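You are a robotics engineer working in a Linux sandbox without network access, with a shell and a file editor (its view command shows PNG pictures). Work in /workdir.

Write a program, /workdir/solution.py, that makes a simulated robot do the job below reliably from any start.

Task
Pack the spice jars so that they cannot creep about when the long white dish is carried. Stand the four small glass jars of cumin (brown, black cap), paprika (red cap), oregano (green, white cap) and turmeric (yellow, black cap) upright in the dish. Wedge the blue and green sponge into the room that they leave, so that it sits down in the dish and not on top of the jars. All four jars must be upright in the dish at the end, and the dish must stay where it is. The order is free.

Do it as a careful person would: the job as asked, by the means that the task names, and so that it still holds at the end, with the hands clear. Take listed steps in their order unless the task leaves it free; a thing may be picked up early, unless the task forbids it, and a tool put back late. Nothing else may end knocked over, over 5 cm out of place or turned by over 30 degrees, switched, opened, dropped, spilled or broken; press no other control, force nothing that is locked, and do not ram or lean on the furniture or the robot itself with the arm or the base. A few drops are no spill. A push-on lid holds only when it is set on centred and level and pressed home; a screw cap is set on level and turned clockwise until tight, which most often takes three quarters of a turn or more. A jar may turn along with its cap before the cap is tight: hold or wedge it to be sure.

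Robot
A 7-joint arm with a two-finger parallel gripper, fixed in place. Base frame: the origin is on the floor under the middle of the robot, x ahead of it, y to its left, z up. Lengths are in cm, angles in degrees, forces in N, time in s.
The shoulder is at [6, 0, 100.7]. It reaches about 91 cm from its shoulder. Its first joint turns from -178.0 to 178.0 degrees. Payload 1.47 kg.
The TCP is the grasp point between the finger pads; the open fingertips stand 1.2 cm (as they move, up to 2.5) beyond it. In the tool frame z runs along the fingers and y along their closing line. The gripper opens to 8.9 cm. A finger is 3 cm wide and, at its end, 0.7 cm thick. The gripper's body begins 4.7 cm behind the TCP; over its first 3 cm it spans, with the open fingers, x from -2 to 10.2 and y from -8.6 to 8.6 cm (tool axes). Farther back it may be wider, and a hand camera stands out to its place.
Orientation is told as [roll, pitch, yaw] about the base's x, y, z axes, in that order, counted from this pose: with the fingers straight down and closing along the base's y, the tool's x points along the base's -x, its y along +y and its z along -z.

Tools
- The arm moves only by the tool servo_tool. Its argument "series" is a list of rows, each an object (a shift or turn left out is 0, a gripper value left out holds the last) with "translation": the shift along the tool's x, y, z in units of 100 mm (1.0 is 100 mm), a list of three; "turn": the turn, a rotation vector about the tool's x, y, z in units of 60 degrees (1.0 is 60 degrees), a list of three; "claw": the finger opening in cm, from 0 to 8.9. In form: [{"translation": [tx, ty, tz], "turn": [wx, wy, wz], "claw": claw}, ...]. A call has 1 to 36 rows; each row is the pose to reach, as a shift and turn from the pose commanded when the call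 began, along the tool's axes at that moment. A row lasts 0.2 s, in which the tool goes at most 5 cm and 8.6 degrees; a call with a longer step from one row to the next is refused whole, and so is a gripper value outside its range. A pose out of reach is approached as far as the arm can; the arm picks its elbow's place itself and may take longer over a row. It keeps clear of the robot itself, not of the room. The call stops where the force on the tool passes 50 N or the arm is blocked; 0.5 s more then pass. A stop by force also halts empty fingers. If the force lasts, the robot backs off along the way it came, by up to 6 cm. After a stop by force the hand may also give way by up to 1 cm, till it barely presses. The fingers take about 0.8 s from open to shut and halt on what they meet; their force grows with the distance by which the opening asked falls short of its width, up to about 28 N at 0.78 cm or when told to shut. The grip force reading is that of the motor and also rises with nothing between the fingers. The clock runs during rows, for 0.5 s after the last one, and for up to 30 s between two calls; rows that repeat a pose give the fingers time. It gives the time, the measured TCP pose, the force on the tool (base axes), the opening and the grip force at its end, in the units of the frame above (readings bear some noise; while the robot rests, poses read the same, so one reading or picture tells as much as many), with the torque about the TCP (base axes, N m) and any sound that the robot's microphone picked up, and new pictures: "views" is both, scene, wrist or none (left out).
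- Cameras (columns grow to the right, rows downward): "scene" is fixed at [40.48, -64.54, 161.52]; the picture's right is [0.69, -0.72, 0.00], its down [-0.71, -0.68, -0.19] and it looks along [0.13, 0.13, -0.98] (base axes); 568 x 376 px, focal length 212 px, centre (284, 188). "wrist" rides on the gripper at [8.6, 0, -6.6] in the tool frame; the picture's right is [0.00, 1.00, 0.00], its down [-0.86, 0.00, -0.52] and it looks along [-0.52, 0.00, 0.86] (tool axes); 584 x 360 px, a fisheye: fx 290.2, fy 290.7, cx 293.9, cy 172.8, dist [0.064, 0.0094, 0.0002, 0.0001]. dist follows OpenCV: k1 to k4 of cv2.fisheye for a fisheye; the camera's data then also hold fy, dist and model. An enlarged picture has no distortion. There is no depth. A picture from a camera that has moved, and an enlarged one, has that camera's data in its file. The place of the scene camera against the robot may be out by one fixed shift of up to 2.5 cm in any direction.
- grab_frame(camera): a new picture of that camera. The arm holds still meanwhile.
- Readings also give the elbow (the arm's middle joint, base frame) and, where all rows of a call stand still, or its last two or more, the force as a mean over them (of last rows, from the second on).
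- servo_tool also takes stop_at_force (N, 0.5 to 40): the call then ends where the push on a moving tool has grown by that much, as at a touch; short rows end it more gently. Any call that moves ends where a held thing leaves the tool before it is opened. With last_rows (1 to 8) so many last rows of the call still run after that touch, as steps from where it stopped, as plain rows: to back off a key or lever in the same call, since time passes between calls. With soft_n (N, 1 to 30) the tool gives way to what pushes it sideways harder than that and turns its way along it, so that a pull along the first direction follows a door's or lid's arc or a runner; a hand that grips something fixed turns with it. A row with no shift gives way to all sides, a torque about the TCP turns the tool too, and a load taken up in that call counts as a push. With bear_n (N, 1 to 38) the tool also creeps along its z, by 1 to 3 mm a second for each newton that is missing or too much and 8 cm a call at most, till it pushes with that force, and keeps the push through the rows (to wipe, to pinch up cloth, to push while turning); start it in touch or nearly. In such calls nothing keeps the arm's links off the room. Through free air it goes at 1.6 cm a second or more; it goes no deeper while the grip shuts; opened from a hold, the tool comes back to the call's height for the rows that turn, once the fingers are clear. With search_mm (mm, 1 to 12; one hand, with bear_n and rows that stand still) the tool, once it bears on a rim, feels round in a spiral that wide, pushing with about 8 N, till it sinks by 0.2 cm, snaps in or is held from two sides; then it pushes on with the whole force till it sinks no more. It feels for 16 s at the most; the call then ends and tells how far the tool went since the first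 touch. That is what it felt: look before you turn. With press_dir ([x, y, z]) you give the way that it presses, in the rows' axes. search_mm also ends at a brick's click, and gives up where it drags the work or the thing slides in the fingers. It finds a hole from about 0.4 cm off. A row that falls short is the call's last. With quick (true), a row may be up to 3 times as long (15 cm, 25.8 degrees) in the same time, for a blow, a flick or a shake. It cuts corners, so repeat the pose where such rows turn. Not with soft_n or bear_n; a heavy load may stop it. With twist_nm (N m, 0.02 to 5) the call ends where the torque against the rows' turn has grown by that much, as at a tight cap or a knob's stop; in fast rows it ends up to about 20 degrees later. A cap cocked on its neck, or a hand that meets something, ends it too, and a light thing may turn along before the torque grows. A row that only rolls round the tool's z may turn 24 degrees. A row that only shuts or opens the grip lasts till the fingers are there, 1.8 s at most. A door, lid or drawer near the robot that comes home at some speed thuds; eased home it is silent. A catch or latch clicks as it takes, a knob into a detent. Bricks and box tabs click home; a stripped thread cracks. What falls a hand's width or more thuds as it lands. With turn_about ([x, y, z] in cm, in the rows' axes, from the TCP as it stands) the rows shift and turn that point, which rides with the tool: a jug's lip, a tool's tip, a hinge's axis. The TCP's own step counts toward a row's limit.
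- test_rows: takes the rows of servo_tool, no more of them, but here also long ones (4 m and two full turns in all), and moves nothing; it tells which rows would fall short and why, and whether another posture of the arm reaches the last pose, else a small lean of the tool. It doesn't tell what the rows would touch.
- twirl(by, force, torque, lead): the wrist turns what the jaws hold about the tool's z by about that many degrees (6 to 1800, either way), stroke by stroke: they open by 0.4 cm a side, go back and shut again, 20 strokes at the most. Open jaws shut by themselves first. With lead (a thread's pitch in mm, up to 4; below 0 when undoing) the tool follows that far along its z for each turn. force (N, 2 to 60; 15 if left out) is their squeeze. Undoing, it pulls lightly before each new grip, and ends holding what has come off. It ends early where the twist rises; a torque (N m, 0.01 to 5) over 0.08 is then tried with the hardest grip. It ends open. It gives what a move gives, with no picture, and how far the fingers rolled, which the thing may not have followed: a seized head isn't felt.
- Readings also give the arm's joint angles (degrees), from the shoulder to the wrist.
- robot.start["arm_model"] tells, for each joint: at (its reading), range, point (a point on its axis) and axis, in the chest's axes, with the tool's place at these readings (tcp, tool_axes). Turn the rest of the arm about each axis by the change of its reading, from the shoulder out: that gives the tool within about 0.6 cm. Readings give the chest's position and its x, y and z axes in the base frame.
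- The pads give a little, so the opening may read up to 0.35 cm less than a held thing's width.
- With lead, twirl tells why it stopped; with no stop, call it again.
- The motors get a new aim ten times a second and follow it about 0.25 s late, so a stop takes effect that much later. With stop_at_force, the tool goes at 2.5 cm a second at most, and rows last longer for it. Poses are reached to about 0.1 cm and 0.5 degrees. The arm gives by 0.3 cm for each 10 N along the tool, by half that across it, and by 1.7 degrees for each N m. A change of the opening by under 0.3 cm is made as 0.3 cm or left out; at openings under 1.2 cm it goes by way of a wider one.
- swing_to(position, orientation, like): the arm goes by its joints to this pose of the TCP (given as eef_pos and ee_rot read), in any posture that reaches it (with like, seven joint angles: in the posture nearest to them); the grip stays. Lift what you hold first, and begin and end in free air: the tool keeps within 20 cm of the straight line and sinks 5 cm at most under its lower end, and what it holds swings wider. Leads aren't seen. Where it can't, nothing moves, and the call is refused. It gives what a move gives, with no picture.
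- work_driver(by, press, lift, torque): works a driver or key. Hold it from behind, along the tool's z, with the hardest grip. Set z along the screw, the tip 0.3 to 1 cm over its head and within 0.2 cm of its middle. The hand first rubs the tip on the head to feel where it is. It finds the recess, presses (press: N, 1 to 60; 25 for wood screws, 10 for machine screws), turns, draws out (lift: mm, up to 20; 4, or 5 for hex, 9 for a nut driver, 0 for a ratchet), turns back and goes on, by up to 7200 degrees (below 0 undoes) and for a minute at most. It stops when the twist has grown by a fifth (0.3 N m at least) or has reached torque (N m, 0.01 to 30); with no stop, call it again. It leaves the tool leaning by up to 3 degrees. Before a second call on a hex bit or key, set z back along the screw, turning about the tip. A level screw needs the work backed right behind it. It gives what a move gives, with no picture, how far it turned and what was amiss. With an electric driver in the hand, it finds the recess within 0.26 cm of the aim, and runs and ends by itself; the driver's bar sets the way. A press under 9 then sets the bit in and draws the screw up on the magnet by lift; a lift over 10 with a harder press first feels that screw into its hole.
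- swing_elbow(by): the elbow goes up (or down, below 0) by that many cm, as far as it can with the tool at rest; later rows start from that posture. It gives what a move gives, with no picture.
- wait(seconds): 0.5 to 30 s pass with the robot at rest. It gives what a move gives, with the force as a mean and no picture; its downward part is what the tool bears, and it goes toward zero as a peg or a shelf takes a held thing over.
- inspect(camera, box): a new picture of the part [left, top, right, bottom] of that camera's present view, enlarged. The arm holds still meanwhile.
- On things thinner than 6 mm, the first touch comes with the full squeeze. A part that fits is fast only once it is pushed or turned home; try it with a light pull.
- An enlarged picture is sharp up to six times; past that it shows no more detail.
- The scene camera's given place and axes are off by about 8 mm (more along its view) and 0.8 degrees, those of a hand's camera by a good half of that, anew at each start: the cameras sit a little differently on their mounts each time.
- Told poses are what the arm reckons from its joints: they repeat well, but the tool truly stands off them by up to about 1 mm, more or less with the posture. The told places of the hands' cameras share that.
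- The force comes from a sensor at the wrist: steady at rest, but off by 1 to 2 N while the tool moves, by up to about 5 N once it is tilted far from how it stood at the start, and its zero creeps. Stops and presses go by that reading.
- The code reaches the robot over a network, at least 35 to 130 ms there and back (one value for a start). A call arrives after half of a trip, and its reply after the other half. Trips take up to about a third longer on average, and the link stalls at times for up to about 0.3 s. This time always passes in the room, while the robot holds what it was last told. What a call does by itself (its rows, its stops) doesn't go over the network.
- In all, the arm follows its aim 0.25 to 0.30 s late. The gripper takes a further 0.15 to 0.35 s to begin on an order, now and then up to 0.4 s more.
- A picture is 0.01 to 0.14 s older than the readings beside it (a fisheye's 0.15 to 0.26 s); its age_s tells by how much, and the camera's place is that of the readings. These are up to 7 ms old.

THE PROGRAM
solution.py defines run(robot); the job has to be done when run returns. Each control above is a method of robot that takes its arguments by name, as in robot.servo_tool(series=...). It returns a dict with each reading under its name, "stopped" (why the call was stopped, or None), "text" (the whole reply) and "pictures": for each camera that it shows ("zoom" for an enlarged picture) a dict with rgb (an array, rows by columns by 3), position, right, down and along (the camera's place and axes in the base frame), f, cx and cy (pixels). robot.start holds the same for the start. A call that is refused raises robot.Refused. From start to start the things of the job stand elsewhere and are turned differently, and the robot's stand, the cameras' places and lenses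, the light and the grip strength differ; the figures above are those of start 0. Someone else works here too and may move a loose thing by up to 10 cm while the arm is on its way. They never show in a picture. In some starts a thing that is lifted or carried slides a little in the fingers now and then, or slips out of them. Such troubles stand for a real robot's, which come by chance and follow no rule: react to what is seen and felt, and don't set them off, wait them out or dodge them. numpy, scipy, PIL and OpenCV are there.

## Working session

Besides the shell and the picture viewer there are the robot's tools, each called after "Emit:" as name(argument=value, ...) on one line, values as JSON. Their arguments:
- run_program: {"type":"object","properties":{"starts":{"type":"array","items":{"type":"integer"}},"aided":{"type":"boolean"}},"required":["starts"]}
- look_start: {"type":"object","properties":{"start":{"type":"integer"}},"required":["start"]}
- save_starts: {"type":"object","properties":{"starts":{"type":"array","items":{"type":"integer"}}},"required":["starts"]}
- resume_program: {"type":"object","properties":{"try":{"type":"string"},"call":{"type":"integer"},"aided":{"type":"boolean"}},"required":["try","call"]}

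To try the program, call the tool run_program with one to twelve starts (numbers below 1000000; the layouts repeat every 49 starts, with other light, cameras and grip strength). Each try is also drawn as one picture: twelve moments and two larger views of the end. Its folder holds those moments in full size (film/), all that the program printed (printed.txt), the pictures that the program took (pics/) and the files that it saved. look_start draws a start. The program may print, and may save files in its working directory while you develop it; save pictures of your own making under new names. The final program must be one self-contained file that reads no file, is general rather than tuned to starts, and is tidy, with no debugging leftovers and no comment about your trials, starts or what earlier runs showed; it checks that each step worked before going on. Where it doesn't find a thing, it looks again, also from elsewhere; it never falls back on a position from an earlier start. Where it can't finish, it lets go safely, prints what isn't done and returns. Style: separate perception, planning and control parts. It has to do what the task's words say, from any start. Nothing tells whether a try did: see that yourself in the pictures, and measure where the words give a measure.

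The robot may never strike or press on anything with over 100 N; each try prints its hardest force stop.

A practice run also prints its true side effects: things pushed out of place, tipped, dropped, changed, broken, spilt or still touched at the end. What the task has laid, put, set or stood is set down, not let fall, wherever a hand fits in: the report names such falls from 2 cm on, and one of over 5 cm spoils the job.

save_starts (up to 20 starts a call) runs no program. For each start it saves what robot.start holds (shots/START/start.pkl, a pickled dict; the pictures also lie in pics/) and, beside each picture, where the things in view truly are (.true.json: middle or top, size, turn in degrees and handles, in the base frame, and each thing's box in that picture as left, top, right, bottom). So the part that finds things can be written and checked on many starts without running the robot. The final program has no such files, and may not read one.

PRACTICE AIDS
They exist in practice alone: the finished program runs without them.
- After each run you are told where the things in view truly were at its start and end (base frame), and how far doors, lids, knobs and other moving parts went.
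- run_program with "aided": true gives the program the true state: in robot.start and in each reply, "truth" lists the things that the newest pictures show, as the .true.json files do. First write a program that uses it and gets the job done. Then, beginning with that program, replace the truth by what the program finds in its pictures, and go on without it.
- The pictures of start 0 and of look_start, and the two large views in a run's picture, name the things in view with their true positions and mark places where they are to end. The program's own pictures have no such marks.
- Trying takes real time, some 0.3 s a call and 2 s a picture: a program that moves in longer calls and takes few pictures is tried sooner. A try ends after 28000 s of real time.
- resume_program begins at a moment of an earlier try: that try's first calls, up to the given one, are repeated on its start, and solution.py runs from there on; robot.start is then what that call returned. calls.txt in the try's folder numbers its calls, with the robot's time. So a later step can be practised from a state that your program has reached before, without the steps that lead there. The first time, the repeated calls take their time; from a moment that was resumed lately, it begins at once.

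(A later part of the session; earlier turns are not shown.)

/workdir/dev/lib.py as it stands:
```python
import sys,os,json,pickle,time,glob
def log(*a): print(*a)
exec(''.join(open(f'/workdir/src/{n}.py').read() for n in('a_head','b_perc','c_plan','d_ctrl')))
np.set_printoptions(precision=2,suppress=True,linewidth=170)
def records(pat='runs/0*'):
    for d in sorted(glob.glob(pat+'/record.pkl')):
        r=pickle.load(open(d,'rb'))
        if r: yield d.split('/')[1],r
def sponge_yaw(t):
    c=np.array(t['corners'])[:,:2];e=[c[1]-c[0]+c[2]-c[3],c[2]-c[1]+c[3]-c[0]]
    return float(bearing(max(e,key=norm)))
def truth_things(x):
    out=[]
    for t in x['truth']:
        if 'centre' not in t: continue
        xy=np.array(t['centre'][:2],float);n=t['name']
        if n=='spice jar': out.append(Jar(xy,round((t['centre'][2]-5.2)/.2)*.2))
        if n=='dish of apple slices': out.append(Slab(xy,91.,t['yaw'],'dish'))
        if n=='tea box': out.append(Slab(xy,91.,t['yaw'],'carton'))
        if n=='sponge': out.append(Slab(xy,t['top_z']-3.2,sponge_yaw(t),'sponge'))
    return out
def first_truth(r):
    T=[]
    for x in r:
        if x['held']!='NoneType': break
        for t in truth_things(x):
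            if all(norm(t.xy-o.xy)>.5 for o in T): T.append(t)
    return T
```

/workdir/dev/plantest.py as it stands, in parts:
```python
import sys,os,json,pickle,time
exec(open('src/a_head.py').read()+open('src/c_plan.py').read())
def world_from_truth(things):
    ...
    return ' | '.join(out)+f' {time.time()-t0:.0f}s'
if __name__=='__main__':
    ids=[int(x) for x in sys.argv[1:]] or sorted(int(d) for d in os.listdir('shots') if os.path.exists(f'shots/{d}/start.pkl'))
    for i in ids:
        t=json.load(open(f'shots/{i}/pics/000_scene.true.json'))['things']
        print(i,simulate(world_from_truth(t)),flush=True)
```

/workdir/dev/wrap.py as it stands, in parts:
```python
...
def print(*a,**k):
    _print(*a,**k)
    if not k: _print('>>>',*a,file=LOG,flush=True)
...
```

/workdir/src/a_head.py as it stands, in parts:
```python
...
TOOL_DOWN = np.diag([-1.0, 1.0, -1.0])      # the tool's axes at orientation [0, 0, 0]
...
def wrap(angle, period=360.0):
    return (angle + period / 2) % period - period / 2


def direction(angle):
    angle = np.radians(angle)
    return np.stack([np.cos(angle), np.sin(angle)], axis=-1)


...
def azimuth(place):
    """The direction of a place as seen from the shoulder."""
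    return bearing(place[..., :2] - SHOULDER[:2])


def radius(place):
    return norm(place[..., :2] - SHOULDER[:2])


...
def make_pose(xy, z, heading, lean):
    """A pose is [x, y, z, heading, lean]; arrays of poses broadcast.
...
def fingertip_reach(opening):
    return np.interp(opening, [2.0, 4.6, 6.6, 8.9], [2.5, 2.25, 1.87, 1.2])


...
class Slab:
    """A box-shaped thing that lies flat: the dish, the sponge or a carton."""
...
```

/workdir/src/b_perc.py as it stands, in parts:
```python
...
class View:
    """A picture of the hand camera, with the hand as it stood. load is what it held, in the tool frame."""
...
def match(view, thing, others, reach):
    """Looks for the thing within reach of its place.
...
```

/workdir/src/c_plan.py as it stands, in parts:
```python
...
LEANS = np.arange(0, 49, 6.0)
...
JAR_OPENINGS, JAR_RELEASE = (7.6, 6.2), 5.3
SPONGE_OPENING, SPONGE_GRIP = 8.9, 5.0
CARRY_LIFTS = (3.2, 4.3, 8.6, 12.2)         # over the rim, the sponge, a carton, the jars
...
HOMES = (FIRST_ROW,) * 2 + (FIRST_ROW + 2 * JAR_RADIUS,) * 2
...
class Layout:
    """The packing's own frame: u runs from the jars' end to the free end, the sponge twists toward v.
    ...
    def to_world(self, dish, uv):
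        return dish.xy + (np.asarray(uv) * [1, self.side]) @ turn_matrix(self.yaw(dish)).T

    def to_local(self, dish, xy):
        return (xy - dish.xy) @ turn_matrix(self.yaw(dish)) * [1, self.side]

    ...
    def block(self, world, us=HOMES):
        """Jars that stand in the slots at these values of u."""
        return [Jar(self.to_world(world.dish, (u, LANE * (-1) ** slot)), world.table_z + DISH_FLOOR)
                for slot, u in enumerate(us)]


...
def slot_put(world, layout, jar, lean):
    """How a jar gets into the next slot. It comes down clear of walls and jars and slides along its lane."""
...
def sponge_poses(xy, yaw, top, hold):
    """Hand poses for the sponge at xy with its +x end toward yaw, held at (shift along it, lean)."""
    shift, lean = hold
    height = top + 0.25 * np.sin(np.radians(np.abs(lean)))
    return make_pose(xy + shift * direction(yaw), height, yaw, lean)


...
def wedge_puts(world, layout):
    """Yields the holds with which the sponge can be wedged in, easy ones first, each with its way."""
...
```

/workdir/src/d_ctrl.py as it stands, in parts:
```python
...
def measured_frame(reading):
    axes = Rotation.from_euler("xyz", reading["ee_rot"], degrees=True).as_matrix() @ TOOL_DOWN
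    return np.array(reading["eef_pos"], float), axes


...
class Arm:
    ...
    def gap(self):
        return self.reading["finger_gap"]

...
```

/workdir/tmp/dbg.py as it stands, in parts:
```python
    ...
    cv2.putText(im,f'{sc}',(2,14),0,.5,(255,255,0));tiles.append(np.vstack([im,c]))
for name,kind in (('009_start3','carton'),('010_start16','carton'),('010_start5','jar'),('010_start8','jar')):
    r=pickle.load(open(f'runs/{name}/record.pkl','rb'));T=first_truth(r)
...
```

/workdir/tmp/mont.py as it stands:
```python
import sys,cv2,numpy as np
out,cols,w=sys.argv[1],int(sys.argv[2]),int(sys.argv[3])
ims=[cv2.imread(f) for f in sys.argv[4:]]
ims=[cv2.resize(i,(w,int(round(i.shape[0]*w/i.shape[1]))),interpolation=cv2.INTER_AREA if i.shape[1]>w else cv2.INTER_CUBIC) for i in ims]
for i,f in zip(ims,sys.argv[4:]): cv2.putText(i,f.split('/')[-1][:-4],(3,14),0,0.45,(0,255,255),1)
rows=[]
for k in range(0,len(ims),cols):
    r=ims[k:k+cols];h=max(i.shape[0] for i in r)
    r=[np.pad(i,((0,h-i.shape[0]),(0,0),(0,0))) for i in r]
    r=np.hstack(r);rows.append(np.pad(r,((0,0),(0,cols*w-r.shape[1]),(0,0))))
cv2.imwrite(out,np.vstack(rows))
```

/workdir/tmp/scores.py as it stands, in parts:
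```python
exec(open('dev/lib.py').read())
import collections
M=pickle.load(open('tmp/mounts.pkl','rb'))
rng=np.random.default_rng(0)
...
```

Emit:
run_program(starts=[5,4,15], aided=true)

```text
start 5: the program ran to its end; ended at 262 s after 147 calls; force stops 0; side effects: none; picture: runs/013_start5/film.png
truly, at the start (base frame, cm): spice jar middle [52.3, 49.4, 96.2], turned -131.0 degrees; slice dish top [61.2, 29.9, 91.4], turned 129.0 degrees; spice jar middle [85.8, 12.6, 96.2], turned 134.0 degrees; spice jar middle [37.6, 43.7, 96.2], turned 137.0 degrees; spice jar middle [66.9, 10.6, 96.2], turned 129.0 degrees; sponge middle [50.3, 19.8, 92.6]; dish of apple slices middle [61.2, 29.9, 91.8], turned 129.0 degrees; lid middle [37.6, 43.7, 100.8], turned 137.0 degrees; lid middle [52.3, 49.4, 100.8], turned -131.0 degrees
truly, at the end (base frame, cm): spice jar middle [56.4, 39.7, 96.6], turned -150.0 degrees; slice dish top [61.0, 29.9, 91.4], turned 128.0 degrees; spice jar middle [52.6, 36.6, 96.6], turned 163.0 degrees; spice jar middle [59.4, 35.9, 96.6], turned 73.0 degrees; spice jar middle [55.4, 32.8, 96.6], turned 67.0 degrees; sponge middle [61.5, 29.1, 93.0]; dish of apple slices middle [61.0, 29.9, 91.8], turned 128.0 degrees; lid middle [55.4, 32.8, 101.2], turned 67.0 degrees; lid middle [59.4, 35.9, 101.2], turned 73.0 degrees; lid middle [52.6, 36.6, 101.2], turned 163.0 degrees; lid middle [56.4, 39.7, 101.2], turned -150.0 degrees
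Done: the four jars stand in the dish and the sponge is wedged in behind them.

start 4: the program ran to its end; ended at 255 s after 139 calls; force stops 0; side effects: none; picture: runs/013_start4/film.png
truly, at the start (base frame, cm): spice jar middle [53.0, 46.0, 96.2], turned -37.0 degrees; slice dish top [53.2, 26.1, 91.4], turned -39.0 degrees; spice jar middle [80.9, 3.4, 96.2], turned 136.0 degrees; spice jar middle [33.5, 34.9, 96.2], turned -45.0 degrees; spice jar middle [54.3, 1.6, 96.2], turned -48.0 degrees; sponge middle [49.0, 10.6, 92.6]; dish of apple slices middle [53.2, 26.1, 91.8], turned -39.0 degrees; lid middle [54.3, 1.6, 100.8], turned -48.0 degrees; lid middle [33.5, 34.9, 100.8], turned -45.0 degrees; lid middle [53.0, 46.0, 100.8], turned -37.0 degrees
truly, at the end (base frame, cm): spice jar middle [46.7, 34.7, 96.6], turned -41.0 degrees; slice dish top [53.3, 26.2, 91.4], turned -39.0 degrees; spice jar middle [43.7, 30.9, 96.6], turned 143.0 degrees; spice jar middle [50.4, 31.8, 96.6], turned -95.0 degrees; spice jar middle [47.1, 27.9, 96.6], turned -80.0 degrees; sponge middle [53.9, 25.6, 93.0]; dish of apple slices middle [53.3, 26.2, 91.8], turned -39.0 degrees; lid middle [47.1, 27.9, 101.2], turned -80.0 degrees; lid middle [50.4, 31.8, 101.2], turned -95.0 degrees; lid middle [43.7, 30.9, 101.2], turned 143.0 degrees; lid middle [46.7, 34.7, 101.2], turned -41.0 degrees
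Done: the four jars stand in the dish and the sponge is wedged in behind them.

start 15: the program ran to its end; ended at 311 s after 166 calls; force stops 0; side effects: none; picture: runs/013_start15/film.png
truly, at the start (base frame, cm): spice jar middle [5.6, 62.2, 96.2], turned 0.0 degrees; slice dish top [24.7, 65.4, 91.4], turned -29.0 degrees; spice jar middle [53.9, 55.7, 96.2], turned -97.0 degrees; spice jar middle [6.9, 47.6, 96.2], turned -85.0 degrees; spice jar middle [52.0, 40.5, 96.2], turned 179.0 degrees; sponge middle [37.6, 39.4, 92.6]; dish of apple slices middle [24.7, 65.4, 91.8], turned -29.0 degrees; lid middle [6.9, 47.6, 100.8], turned -85.0 degrees; lid middle [5.6, 62.2, 100.8], turned 0.0 degrees
truly, at the end (base frame, cm): spice jar middle [16.5, 72.5, 96.6], turned -41.0 degrees; slice dish top [24.1, 64.9, 91.4], turned -31.0 degrees; spice jar middle [13.8, 68.3, 96.6], turned -35.0 degrees; spice jar middle [20.5, 70.1, 96.6], turned -118.0 degrees; spice jar middle [17.7, 65.9, 96.6], turned -84.0 degrees; sponge middle [24.8, 64.5, 93.0]; dish of apple slices middle [24.1, 64.9, 91.8], turned -31.0 degrees; lid middle [17.7, 65.9, 101.2], turned -84.0 degrees; lid middle [13.8, 68.3, 101.2], turned -35.0 degrees; lid middle [20.5, 70.1, 101.2], turned -118.0 degrees; lid middle [16.5, 72.5, 101.2], turned -41.0 degrees
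Done: the four jars stand in the dish and the sponge is wedged in behind them.
```

```bash
cd /workdir; grep -v "^  #" runs/013_start15/dev.log | cut -c1-190; grep -v "^  #" runs/013_start4/dev.log | grep -E "CAL|STATE|>>>|INHAND|UPSET" | cut -c1-200;  grep -v "^  #" runs/013_start5/dev.log | grep -E "CAL|STATE|>>>|INHAND|UPSET" | cut -c1-200
```

```text
see 0  | unch []   0.0s
see 1  | unch []   0.0s
see 2  | unch []   0.0s
see 3  | unch []   0.0s
see 4  | unch []   0.0s
FIND [('jar', [51.5, 40.6]), ('jar', [53.2, 55.5]), ('jar', [7.0, 47.4]), ('jar', [5.5, 62.1]), ('dish', [24.5, 65.2]), ('sponge', [37.5, 39.5]), ('carton', [64.6, 51.1])]
see 5 j0.51 j0.68 j0.21 j0.15 d0.27/0.1 s0.14/1.8 | unch ['j', 'j', 'j', 'j', 'c', 's', 'd']   0.0s
see 6 j0.51 j0.68 j0.21 j0.15 d0.27/0.1 s0.14/1.8 | unch ['j', 'j', 'j', 'j', 'c', 's', 'd']   0.0s
see 7 j0.51 j0.68 j0.21 j0.15 d0.27/0.1 s0.14/1.8 | unch ['j', 'j', 'j', 'j', 'c', 's', 'd']   0.0s
see 8 j0.51 j0.68 j0.21 j0.15 d0.27/0.1 s0.14/1.8 | unch ['j', 'j', 'j', 'j', 'c', 's', 'd']   0.0s
see 9 j0.51 j0.68 j0.21 j0.15 d0.27/0.1 s0.14/1.8 | unch ['j', 'j', 'j', 'j', 'c', 's', 'd']   0.0s
see 10 j0.51 j0.68 j0.21 j0.15 d0.27/0.1 s0.14/1.8 | unch ['j', 'j', 'j', 'j', 'c', 's', 'd']   0.0s
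see 11 j0.51 j0.68 j0.21 j0.15 d0.27/0.1 s0.14/1.8 | unch ['j', 'j', 'j', 'j', 'c', 's', 'd']   0.0s
CAL [-0.15  0.08 -0.41] [0.09 0.24 0.19] 90.99 j0.09 j0.16 j0.12 j0.15 d0.06/-0.1 s0.11/0.6
FIND [('jar', [51.9, 40.5]), ('jar', [53.8, 55.6]), ('jar', [6.9, 47.5]), ('jar', [5.6, 62.0]), ('dish', [24.7, 65.4]), ('sponge', [37.5, 39.3]), ('carton', [64.7, 51.0])]
see 12 j0.09 j0.16 j0.18 j0.18 d0.05/-0.2 s0.05/0.4 | unch ['j', 'j', 'c', 's', 'd']  j:1.00 j:1.00 s:1.00 d:1.00 0.1s
see 13 j0.09 j0.16 j0.18 j0.20 d0.12/-0.1 s0.05/0.4 | unch ['j', 'j', 'c', 's']  j:0.92 d:1.00 0.1s
see 14 j0.16 j0.16 j0.18 j0.20 d0.12/-0.1 s0.17/0.4 c0.10/-0.1 | unch ['j', 'c']  j:1.00 j:0.96 s:1.00 d:1.00 0.1s
see 15 j0.16 j0.16 j0.18 j0.20 d0.12/-0.1 s0.17/0.4 c0.08/0.7 | unch []  j:1.00 c:1.00 d:1.00 0.1s
FIND [('jar', [51.9, 40.4]), ('jar', [53.8, 55.6]), ('jar', [6.9, 47.4]), ('jar', [5.6, 62.0]), ('dish', [24.6, 65.4]), ('sponge', [37.5, 39.3]), ('carton', [64.8, 50.8])]
STATE [] dish [24.59 65.35] 151.1  False
== pack jar [53.8 55.6 98.6 19.3 18. ] -> [14.2 68.2 99.  83.2 18. ] cost 4.4 0.3s
see 16 j0.27 j0.11 j0.18 j0.20 d0.12/-0.1 s0.17/0.4 c0.04/0.1 | unch []  j:1.00 j:1.00 c:1.00 0.0s
drop jar [53.8  55.65]
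see 17 j0.27 j0.18 j0.20 d0.13/-0.3 s0.17/0.4 | unch []  d:1.00 0.0s
   INHAND spice jar [-0.55  0.04  2.34] dz -2.4 tilt 0 
see 18 j0.27 j0.18 j0.20 j0.18 d0.02/-0.3 s0.17/0.4 | unch []  j:0.94 d:0.97 0.1s
STATE [[-10.53, 2.52]] dish [24.6  65.38] 151.3  False
== pack jar [ 5.6 62.  98.6 90.4 18. ] -> [16.6 72.6 99.  51.7 18. ] cost 5.0 0.5s
see 19 j0.27 j0.18 j0.16 j0.22 d0.05/-0.2 s0.17/0.4 | unch []  j:1.00 j:1.00 d:0.99 0.1s
drop jar [ 5.65 62.04]
see 20 j0.27 j0.18 j0.22 d0.05/-0.2 s0.17/0.4 | unch []  d:1.00 0.0s
   INHAND spice jar [-0.68 -0.03  2.38] dz -2.47 tilt 0 
see 21 j0.27 j0.18 j0.27 j0.31 d0.13/-0.2 s0.17/0.4 | unch []  j:0.93 j:0.65 d:1.00 0.1s
STATE [[-10.44, 2.57], [-10.4, -2.36]] dish [24.47 65.39] 151.2  False
== pack jar [51.8 40.3 98.6 41.3 12. ] -> [ 18.8  65.7  99.  139.   12. ] cost 4.1 0.5s
see 22 j0.11 j0.18 j0.27 j0.31 d0.13/-0.2 s0.17/0.4 c0.04/0.1 | unch []  j:1.00 0.0s
drop jar [51.91 40.44]
see 23 j0.18 j0.17 j0.24 d0.13/-0.2 s0.17/0.4 | unch []  j:1.00 j:0.94 0.0s
   INHAND spice jar [-0.31 -0.    2.47] dz -2.48 tilt 0 
see 24 j0.18 j0.13 j0.26 j0.20 d0.13/-0.0 s0.17/0.4 | unch []  j:0.99 j:0.67 j:1.00 d:0.99 0.1s
STATE [[-10.38, 2.52], [-10.3, -2.41], [-5.27, 2.61]] dish [24.47 65.36] 151.0  False
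== pack jar [ 6.9 47.4 98.6 89.  12. ] -> [23.9 68.5 99.  60.3 12. ] cost 9.8 1.5s
see 25 j0.10 j0.13 j0.26 j0.20 d0.13/-0.0 s0.17/0.4 | unch []  j:0.96 s:1.00 0.0s
drop jar [ 6.89 47.5 ]
see 26 j0.13 j0.23 j0.20 d0.10/-0.1 s0.17/0.4 c0.04/0.1 | unch []  j:1.00 d:1.00 0.0s
   INHAND spice jar [-0.37  0.07  2.48] dz -2.5 tilt 0 
see 27 j0.29 j0.28 j0.21 j0.27 d0.07/-0.3 s0.17/0.4 | unch []  j:0.97 j:0.66 j:1.00 j:0.93 d:0.98 0.1s
STATE [[-10.42, 2.58], [-10.36, -2.39], [-5.31, 2.64], [-1.93, -2.35]] dish [24.54 65.37] 151.3  False
== wedge sponge [ 39.1  40.5  94.2  37.4 -12. ] -> [ 26.   63.3  94.6 297.8 -12. ] cost 4.5 0.2s
see 28 j0.29 j0.28 j0.21 j0.27 d0.07/-0.3 s0.06/0.5 c0.04/0.1 | unch []  s:1.00 d:0.99 0.1s
drop sponge [37.62 39.34]
see 29 j0.29 j0.28 j0.21 j0.27 d0.07/-0.3 c0.04/0.1 | unch []   0.0s
   INHAND sponge [-1.55 -0.03  2.38] dz -2.0 tilt None -0.0
see 30 j0.40 j0.12 j0.96 d0.07/0.4 s0.36/-0.4 c0.04/0.1 | unch ['s'] UPSET s:0.73 d:0.96 0.1s
see 31 j0.19 j0.16 j0.20 d0.08/0.4 s0.21/-0.1 | unch ['j'] UPSET j:0.94 j:0.76 j:1.00 j:0.10 s:0.94 d:0.81 0.1s
see 32 j0.15 j0.14 j0.15 d0.10/0.3 s0.18/-0.3 | unch ['j'] UPSET j:0.91 j:0.90 j:1.00 j:0.05 s:1.00 d:0.83 0.1s
see 33 j0.15 j0.20 j0.12 d0.12/0.3 s0.14/-0.3 | unch ['j'] UPSET j:0.86 j:1.00 j:0.11 s:0.85 d:0.90 0.1s
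see 34 j0.15 j0.21 j0.15 d0.12/0.3 s0.19/-0.2 | unch ['j'] UPSET j:0.96 j:0.69 j:1.00 j:0.09 c:1.00 s:0.85 d:0.85 0.1s
see 35 j0.15 j0.17 j0.10 d0.13/0.2 s0.17/0.1 | unch ['j'] UPSET j:0.99 j:0.94 j:1.00 j:0.05 s:1.00 d:0.83 0.1s
see 36 j0.15 j0.13 j0.07 d0.13/0.2 s0.12/0.3 | unch ['j'] UPSET j:0.87 j:1.00 j:0.12 s:0.99 d:0.88 0.1s
drop jar [23.97 68.36]
FIND [('jar', [13.8, 68.2]), ('jar', [16.4, 72.4]), ('jar', [17.7, 65.8]), ('jar', [20.3, 69.8]), ('dish', [24.0, 64.9]), ('sponge', [24.8, 64.4]), ('carton', [64.8, 50.8])]
see 37 j0.15 j0.16 j0.13 j0.18 d0.11/0.2 s0.15/0.3 | unch []  j:0.97 j:0.76 j:1.00 j:0.83 s:0.95 d:1.00 0.1s
STATE [[-10.45, 2.5], [-10.36, -2.47], [-5.86, 2.5], [-5.66, -2.48]] dish [23.99 64.88] 148.8 (array([0.94, 0.04]), np.float64(-30.2), array([-0.13, -0.05])) True
>>> Done: the four jars stand in the dish and the sponge is wedged in behind them.
CAL [ 0.2   0.13 -0.03] [ 0.06 -0.19 -0.  ] 90.99 j0.22 j0.21 j0.17 j0.09 d0.30/-0.3 s0.20/0.7 c0.35/0.7
STATE [] dish [53.42 26.13] 141.3  False
   INHAND spice jar [-0.92 -0.04  2.2 ] dz -2.38 tilt 0 
STATE [[-10.46, 2.41]] dish [53.41 26.02] 141.4  False
   INHAND spice jar [-0.13 -0.02  2.42] dz -2.42 tilt 1 
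STATE [[-10.47, 2.45], [-10.51, -2.46]] dish [53.47 26.11] 141.2  False
   INHAND spice jar [0.   0.11 2.47] dz -2.47 tilt 0 
STATE [[-10.4, 2.44], [-10.45, -2.45], [-5.51, 2.59]] dish [53.42 26.12] 141.2  False
   INHAND spice jar [-0.01 -0.04  2.55] dz -2.55 tilt 0 
STATE [[-10.38, 2.42], [-10.41, -2.42], [-5.49, 2.58], [-3.79, -2.39]] dish [53.39 26.15] 141.1  False
   INHAND sponge [-2.14  0.06  1.92] dz -1.93 tilt None -0.3
see 31 j0.25 j0.28 j0.29 j0.21 d0.15/-0.1 s0.23/0.2 | unch [] UPSET j:0.95 j:0.76 j:1.00 j:0.93 s:0.97 d:0.88 0.1s
STATE [[-10.27, 2.36], [-10.3, -2.48], [-5.76, 2.55], [-5.7, -2.5]] dish [53.36 26.13] 141.1 (array([0.92, 0.05]), np.float64(-30.8), array([-0.11, -0.04])) True
>>> Done: the four jars stand in the dish and the sponge is wedged in behind them.
CAL [ 0.4  -0.07  0.02] [ 0.32  0.18 -0.44] 90.83 j0.15 j0.08 j0.19 j0.11 d0.14/-0.1 s0.12/0.5
STATE [] dish [61.14 30.04] 129.1  False
   INHAND spice jar [-1.26  0.06  1.89] dz -2.27 tilt 1 
STATE [[-10.5, 2.33]] dish [61.14 30.  ] 129.2  False
   INHAND spice jar [-0.42 -0.03  2.18] dz -2.22 tilt 0 
STATE [[-10.51, 2.4], [-10.62, -2.42]] dish [61.14 30.  ] 129.1  False
   INHAND spice jar [0.16 0.02 2.29] dz -2.29 tilt 1 
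STATE [[-10.47, 2.38], [-10.57, -2.43], [-5.77, 2.57]] dish [61.12 30.02] 129.1  False
   INHAND spice jar [-0.26  0.    2.31] dz -2.32 tilt 0 
STATE [[-10.44, 2.37], [-10.51, -2.41], [-5.73, 2.57], [-4.82, -2.39]] dish [61.12 30.03] 129.1  False
   INHAND sponge [-1.87  0.03  1.68] dz -1.68 tilt None 0.3
see 30 j0.09 j0.10 j0.07 j0.12 d0.09/-0.7 s0.14/0.3 | unch [] UPSET j:0.94 j:0.83 j:1.00 j:0.91 s:0.90 d:0.82 0.1s
STATE [[-10.47, 2.31], [-10.52, -2.47], [-5.74, 2.51], [-5.7, -2.54]] dish [60.92 29.98] 128.6 (array([0.89, 0.07]), np.float64(-30.0), array([-0.17, -0.09])) True
>>> Done: the four jars stand in the dish and the sponge is wedged in behind them.
```

View /workdir/runs/013_start15/film.png

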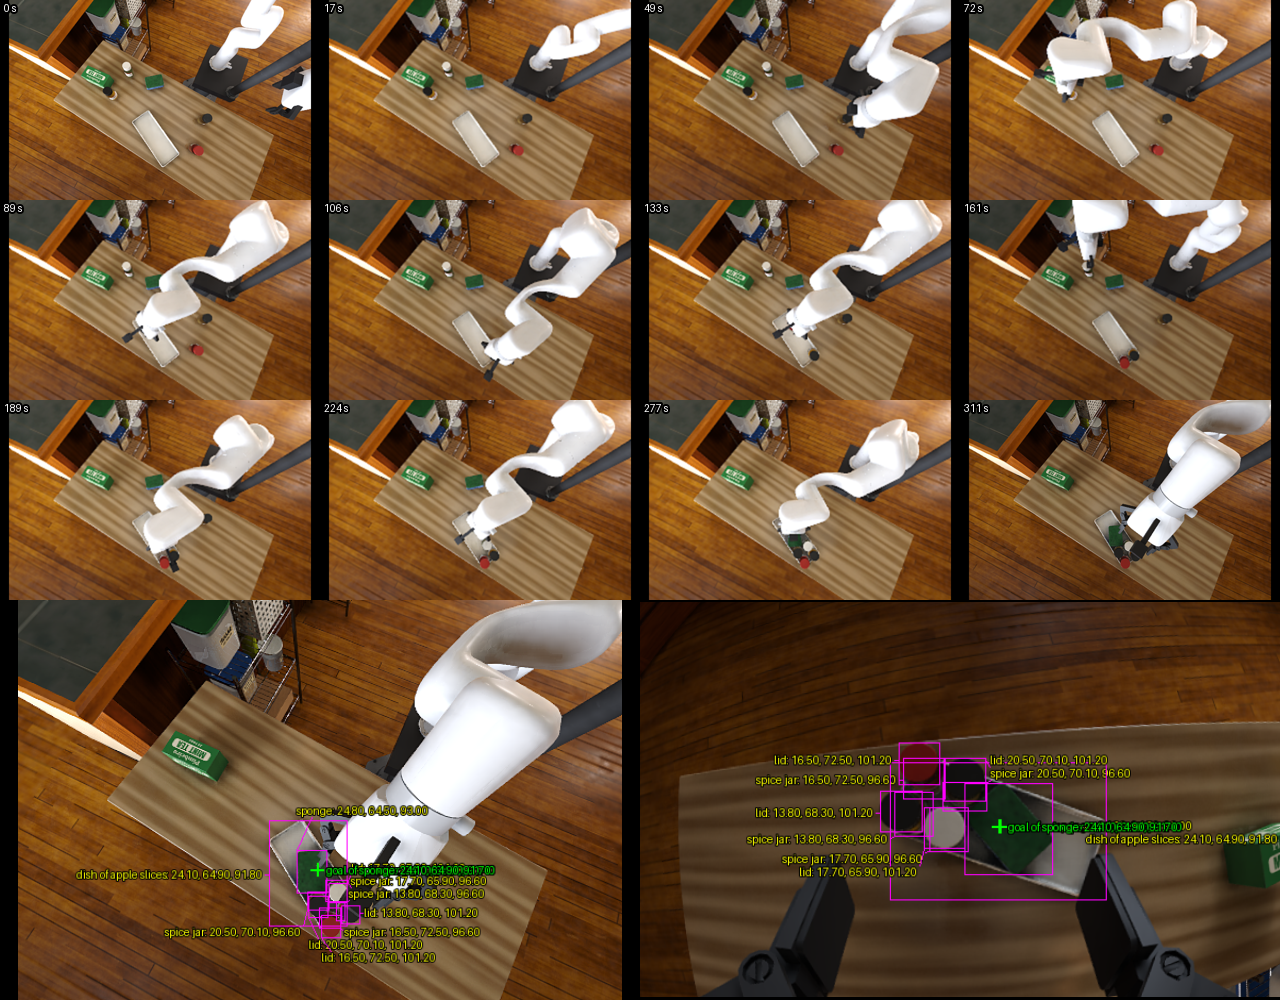

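```bash
cd /workdir && grep -B12 -A3 "^see 30" runs/013_start15/dev.log | cut -c1-170; ls runs/012_start5/pics | head -30; cat runs/012_start5/pics/$(ls runs/012_start5/pics | grep wrist.json | tail -1); python - <<'E'
import pickle
r=pickle.load(open('/workdir/runs/013_start15/record.pkl','rb'))
for i in (28,29,30,31):
    print(i,[(t['centre'],t['yaw']) for t in r[i]['truth'] if t['name'].startswith('dish') and 'centre' in t], r[i]['pictures']['wrist'].keys())
E
```

```text
  #149 t259 servo n4 p[39.15, 40.52, 97.43] g5.16 gf4.7 F[0.7, 0.1, 0.0] e125  
  #150 t261 servo n6 p[35.11, 51.65, 97.45] g5.16 gf4.7 F[0.4, 0.1, -0.2] e121  
  #151 t263 servo n6 p[31.61, 61.57, 97.36] g5.16 gf4.9 F[0.2, 0.0, 0.0] e117  
  #152 t264 servo n2 p[31.55, 61.5, 97.4] g5.16 gf5.2 F[0.3, -0.1, 0.2] e117  
see 29 j0.29 j0.28 j0.21 j0.27 d0.07/-0.3 c0.04/0.1 | unch []   0.0s
   INHAND sponge [-1.55 -0.03  2.38] dz -2.0 tilt None -0.0
  #153 t268 servo n17 p[31.6, 61.57, 94.86] g5.21 gf5.8 F[0.5, -0.3, 2.1] e117 stopped in row 15: the force on the tool changed by as much as was asked; the commanded pos
  #154 t268 servo n1 p[31.53, 61.53, 94.89] g5.21 gf5.7 F[0.9, 0.2, 1.7] e117  
  #155 t275 servo n31 p[26.06, 63.23, 94.85] g5.21 gf5.6 F[1.7, -0.8, 1.9] e119  
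  #156 t277 servo n5 p[26.08, 63.26, 94.73] g5.21 gf6.2 F[1.4, -1.0, 3.3] e119 stopped in row 5: the force on the tool changed by as much as was asked; the commanded pose
  #157 t278 servo n3 p[25.98, 63.2, 94.59] g8.88 gf0.1 F[0.5, 0.0, 0.2] e119  
  #158 t280 servo n5 p[26.26, 62.72, 97.2] g8.88 gf0.0 F[0.4, -0.2, 0.2] e120  
see 30 j0.40 j0.12 j0.96 d0.07/0.4 s0.36/-0.4 c0.04/0.1 | unch ['s'] UPSET s:0.73 d:0.96 0.1s
  #159 t281 servo n5 p[27.15, 60.87, 107.35] g8.88 gf0.1 F[0.4, -0.1, 0.2] e121  
  #160 t286 servo n21 p[19.75, 59.27, 115.85] g8.88 gf0.1 F[0.6, -0.3, 0.3] e130  
see 31 j0.19 j0.16 j0.20 d0.08/0.4 s0.21/-0.1 | unch ['j'] UPSET j:0.94 j:0.76 j:1.00 j:0.10 s:0.94 d:0.81 0.1s
103_wrist.json
103_wrist.png
105_wrist.json
105_wrist.png
107_wrist.json
107_wrist.png
109_wrist.json
109_wrist.png
112_wrist.json
112_wrist.png
114_wrist.json
114_wrist.png
116_wrist.json
116_wrist.png
{"position": [62.5, 18.88, 108.06], "right": [-0.9951, -0.0986, -0.0023], "down": [-0.0856, 0.8526, 0.5154], "along": [-0.0488, 0.5131, -0.8569], "f": 290.2, "cx": 293.9, "cy": 172.8, "fy": 290.7, "dist": [0.064, 0.0094, 0.0002, 0.0001], "model": "fisheye", "age_s": 0.205}28 [([24.6, 65.4, 91.8], -29.0)] dict_keys(['position', 'right', 'down', 'along', 'f', 'cx', 'cy', 'fy', 'dist', 'model', 'age_s', 'rgb'])
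29 [([24.6, 65.4, 91.8], -29.0)] dict_keys(['position', 'right', 'down', 'along', 'f', 'cx', 'cy', 'fy', 'dist', 'model', 'age_s', 'rgb'])
30 [([24.1, 64.9, 91.8], -31.0)] dict_keys(['position', 'right', 'down', 'along', 'f', 'cx', 'cy', 'fy', 'dist', 'model', 'age_s', 'rgb'])
31 [([24.1, 64.9, 91.8], -31.0)] dict_keys(['position', 'right', 'down', 'along', 'f', 'cx', 'cy', 'fy', 'dist', 'model', 'age_s', 'rgb'])
```

```bash
cd /workdir && cat > tmp/hang.py <<'E'
exec(open('dev/lib.py').read())
M=pickle.load(open('tmp/mounts.pkl','rb'))['010_start5']
ref=pickle.load(open('runs/010_start5/record.pkl','rb'))
x0=ref[-2];p0=x0['pictures']['wrist'];tcp0,ax0=measured_frame(x0)
C0=np.column_stack([p0[k] for k in('right','down','along')]);Rtc=ax0.T@C0;ttc=(np.array(p0['position'])-tcp0)@ax0
def reading(f,gap):
    p=json.load(open(f[:-3]+'json'));p['rgb']=cv2.imread(f)[...,::-1]
    C=np.column_stack([p[k] for k in('right','down','along')]);ax=C@Rtc.T
    return {'pictures':{'wrist':p},'eef_pos':np.array(p['position'])-ax@ttc,'ee_rot':Rotation.from_matrix(ax@TOOL_DOWN.T).as_euler('xyz',degrees=True),'finger_gap':gap}
for run,gaps in(('011_start5',[5.2,6.6,7.3,8,8.9,8.9,8.9,8.9,8.9]),('012_start5',[7.3]*5+[8.9]*2)):
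    for f,g in zip(sorted(glob.glob(f'runs/{run}/pics/*wrist.png')),gaps):
        x=reading(f,g);v=View(x,M);o=[]
        for dz in(0,.7,1.4,2.1):
            sc,gs,s=match(v,Slab(np.array([61.6,29.3]),91.4+dz,95.,'sponge'),[],1.2);o.append(np.nan if sc is None else sc)
        print(run,x['eef_pos'][2].round(1),g,np.array(o))
for n in ('013_start4','013_start5','013_start15'):
    r=pickle.load(open(f'runs/{n}/record.pkl','rb'));i=max(i for i,x in enumerate(r) if x['load'] is not None)+1
    m=np.array([float(a) for a in [l for l in open(f'runs/{n}/dev.log') if l.startswith('CAL')][0].replace('[',' ').replace(']',' ').split()[1:7]]);m[3:]=np.radians(m[3:])
    v=View(r[i],m);t=[t for t in truth_things(r[i]) if t.kind=='sponge'][0]
    print(n,np.array([match(v,replace(t,base=91.4+dz),[],1.2)[0] or np.nan for dz in(-.4,0,.7,1.4,2.1)]))
E
python tmp/hang.py; python tmp/mont.py tmp/m.png 3 584 runs/012_start5/pics/107_wrist.png runs/012_start5/pics/109_wrist.png runs/012_start5/pics/114_wrist.png $(for n in 4 5 15; do ls runs/013_start$n/pics/*wrist.png | tail -$([ $n = 15 ] && echo 8 || echo 4) | head -1; done)
```

```text
011_start5 94.7 5.2 [nan nan nan nan]
011_start5 94.5 6.6 [nan nan nan nan]
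011_start5 94.5 7.3 [nan nan nan nan]
011_start5 94.5 8 [nan nan nan nan]
011_start5 94.5 8.9 [nan nan nan nan]
011_start5 95.5 8.9 [1.  0.5 nan nan]
011_start5 96.5 8.9 [0.91 0.35 0.42  nan]
011_start5 97.6 8.9 [1.   0.29 0.26 0.41]
011_start5 98.5 8.9 [1.   0.34 0.28 0.27]
012_start5 94.5 7.3 [nan nan nan nan]
012_start5 95.5 7.3 [nan nan nan nan]
012_start5 96.5 7.3 [0.66  nan  nan  nan]
012_start5 97.5 7.3 [0.3  0.42  nan  nan]
012_start5 98.5 7.3 [0.24 0.22 0.24 0.48]
012_start5 98.5 8.9 [0.23 0.21 0.23 0.28]
012_start5 101.5 8.9 [0.59 0.24 0.18 0.15]
013_start4 [0.44 1.   0.33 0.31 0.41]
013_start5 [0.65 0.99 0.29 0.28 0.45]
013_start15 [0.37 0.89 0.33 0.35 0.23]
```

View /workdir/tmp/m.png

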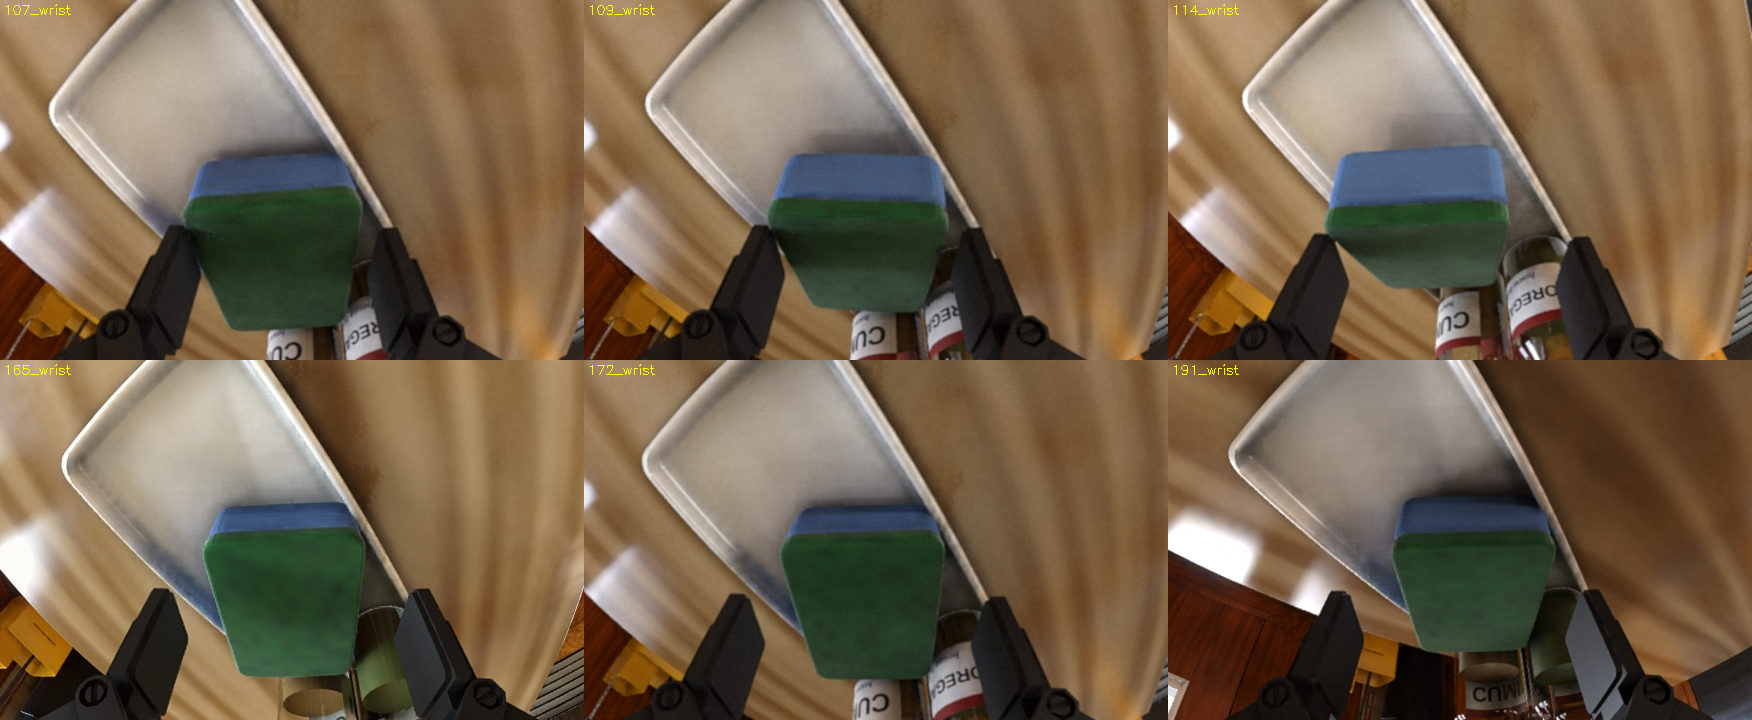

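```bash
cd /workdir && python - <<'E'
s=open('src/c_plan.py').read()
s=s.replace('''    height = top + 0.25 * np.sin(np.radians(np.abs(lean)))
    return make_pose(xy + shift * direction(yaw), height, yaw, lean)''','''    lowest_corner = direction(abs(lean)) @ [fingertip_reach(SPONGE_GRIP), 1.55]
    return make_pose(xy + shift * direction(yaw), top - SPONGE_GRIP_DEPTH + lowest_corner, yaw, lean)''')
s=s.replace('''SPONGE_OPENING, SPONGE_GRIP = 8.9, 5.0''','''SPONGE_GRIP_DEPTH = 1.7                     # fingertips below its top: they stay above the dish's rim
SPONGE_OPENING, SPONGE_GRIP = 8.9, 5.0''')
open('src/c_plan.py','w').write(s)
E
cat > tmp/far.py <<'E'
exec(open('dev/plantest.py').read().split("if __name__")[0])
np.set_printoptions(precision=1,suppress=True,linewidth=170)
rows=[]
for i in [int(d) for d in os.listdir('shots')]:
    f=f'shots/{i}/pics/000_scene.true.json'
    if not os.path.exists(f): continue
    w=world_from_truth(json.load(open(f))['things'])
    rows.append((round(float(radius(w.dish.xy)),1),round(float(wrap(w.dish.yaw-azimuth(w.dish.xy),180))),i,round(max(float(radius(j.xy)) for j in w.jars))))
print(sorted(rows))
for i in (2,38):
    w=world_from_truth(json.load(open(f'shots/{i}/pics/000_scene.true.json'))['things'])
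    for turn in (0,180):
      for side in (1,-1):
        lay=Layout(w.dish.yaw+turn,side);us=[];out=[]
        for k in range(4):
            partly=replace(w,jars=lay.block(w,us),sponge=None)
            opts=[(slot_put(partly,lay,None,l),l) for l in LEANS]
            opts=[(round(p.cost+l/12,1),l,round(lay.to_local(w.dish,p.path[-1,:2])[0],1)) for p,l in opts if p.path is not None and np.isfinite(p.cost)]
            out.append(np.array(sorted(opts)[:4]).tolist())
            if not opts: break
            us.append(min(opts)[2])
        later=replace(w,jars=lay.block(w,us if len(us)==4 else HOMES))
        print(i,'end r',round(radius(lay.to_world(w.dish,(-10.5,0)))),side,out,'wedge',[h for h,_ in islice(wedge_puts(later,lay),2)])
E
python tmp/far.py
```

```text
[(47.0, 0, 11, 68), (47.6, 24, 6, 70), (48.1, -25, 37, 59), (48.3, 4, 22, 54), (48.3, 7, 13, 66), (48.8, -46, 7, 56), (48.9, -86, 24, 60), (51.8, 19, 19, 64), (52.6, -43, 36, 66), (52.6, 6, 26, 60), (52.8, 4, 8, 61), (53.7, -16, 23, 63), (53.9, -68, 4, 75), (54.3, -80, 31, 63), (55.6, -9, 20, 64), (55.8, -38, 12, 76), (56.7, -80, 30, 56), (57.0, 51, 35, 61), (57.4, -6, 10, 64), (58.4, 5, 39, 52), (59.7, 79, 3, 61), (59.8, -4, 25, 61), (59.8, 28, 14, 60), (60.1, -34, 18, 68), (61.6, -54, 0, 70), (62.1, 50, 1, 67), (62.2, 59, 17, 71), (62.8, -79, 5, 81), (63.5, -80, 16, 61), (63.6, -3, 34, 61), (64.8, -27, 27, 65), (67.4, 0, 29, 70), (68.0, 77, 15, 73), (68.2, -1, 21, 78), (68.4, 75, 33, 75), (70.6, 27, 9, 69), (70.6, 27, 28, 71), (74.8, 26, 2, 79), (77.1, -40, 38, 83)]
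2 end r 66 1 [[[1.0, 6.0, -10.5], [2.0, 12.0, -10.5], [3.0, 18.0, -10.5], [4.0, 24.0, -10.5]], [[3.6, 12.0, -10.5], [4.3, 18.0, -10.5], [5.8, 24.0, -10.5], [12.6, 30.0, -6.3]], [[2.8, 12.0, -5.8], [4.0, 18.0, -5.8], [5.7, 24.0, -5.8], [9.2, 30.0, -3.4]], [[8.6, 18.0, -3.4], [10.0, 24.0, -2.8], [12.7, 30.0, -1.6], [15.0, 36.0, -1.0]]] wedge []
2 end r 66 -1 [[[1.7, 6.0, -10.5], [2.0, 12.0, -10.5], [3.0, 18.0, -10.5], [4.0, 24.0, -10.5]], [[5.6, 18.0, -10.5], [6.5, 24.0, -10.5], [7.4, 12.0, -8.7], [7.6, 30.0, -10.5]], [[3.7, 12.0, -5.8], [3.9, 18.0, -5.8], [5.6, 24.0, -5.8], [9.1, 30.0, -3.4]], [[12.0, 24.0, -2.2], [14.0, 30.0, -1.0], [15.0, 36.0, -1.0], [16.1, 42.0, -1.0]]] wedge []
2 end r 84 1 [[[8.2, 48.0, -10.5], [8.6, 42.0, -9.9], [11.1, 36.0, -7.5], [13.7, 30.0, -5.1]], [[11.1, 36.0, -7.5], [11.2, 30.0, -6.9], [11.5, 42.0, -8.1], [12.2, 48.0, -8.1]], [[10.7, 24.0, -2.2], [11.0, 30.0, -2.2], [11.5, 36.0, -2.8], [12.1, 42.0, -2.8]], []] wedge [(-1, np.float64(36.0)), (-2, np.float64(36.0))]
2 end r 84 -1 [[[7.1, 42.0, -10.5], [7.6, 36.0, -9.9], [8.0, 48.0, -10.5], [10.2, 30.0, -7.5]], [[14.3, 30.0, -5.1], [14.7, 36.0, -5.1], [15.4, 42.0, -5.1], [16.0, 48.0, -5.7]], [[9.5, 24.0, -2.8], [9.8, 30.0, -2.8], [10.8, 18.0, -1.0], [10.8, 36.0, -2.8]], []] wedge [(-1, np.float64(18.0)), (-2, np.float64(18.0))]
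38 end r 85 1 [[[7.4, 42.0, -10.5], [8.0, 48.0, -10.5], [9.4, 36.0, -8.7], [12.1, 30.0, -6.3]], [[15.2, 36.0, -5.1], [15.5, 42.0, -5.7], [16.5, 48.0, -5.7], [17.4, 30.0, -2.7]], [[9.4, 24.0, -2.8], [9.7, 30.0, -2.8], [10.9, 36.0, -2.8], [12.0, 42.0, -3.4]], []] wedge [(-1, np.float64(18.0)), (-2, np.float64(18.0))]
38 end r 85 -1 [[[9.5, 48.0, -9.9], [11.3, 42.0, -8.1], [14.0, 36.0, -5.7], [17.4, 30.0, -2.7]], [[11.4, 36.0, -7.5], [11.8, 42.0, -7.5], [12.1, 30.0, -6.3], [12.4, 48.0, -8.7]], [[10.8, 30.0, -1.6], [11.1, 36.0, -2.2], [12.0, 42.0, -2.8], [13.0, 48.0, -2.8]], []] wedge []
38 end r 69 1 [[[2.8, 12.0, -10.5], [3.0, 18.0, -10.5], [4.0, 24.0, -10.5], [5.0, 30.0, -10.5]], [[6.4, 24.0, -10.5], [7.2, 30.0, -10.5], [8.5, 18.0, -8.7], [9.1, 36.0, -9.9]], [[6.2, 24.0, -5.8], [9.4, 30.0, -3.4], [13.2, 36.0, -2.2], [14.3, 42.0, -2.2]], [[13.2, 24.0, -1.0], [13.9, 30.0, -1.0], [14.7, 36.0, -1.6], [15.4, 42.0, -1.6]]] wedge []
38 end r 69 -1 [[[2.0, 12.0, -10.5], [3.0, 18.0, -10.5], [4.0, 24.0, -10.5], [5.0, 30.0, -10.5]], [[5.1, 18.0, -10.5], [5.7, 24.0, -10.5], [12.5, 30.0, -6.3], [14.5, 36.0, -5.7]], [[6.2, 18.0, -5.2], [6.3, 24.0, -5.8], [9.3, 30.0, -3.4], [11.5, 36.0, -3.4]], [[11.6, 24.0, -2.2], [13.7, 30.0, -1.0]]] wedge []
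```

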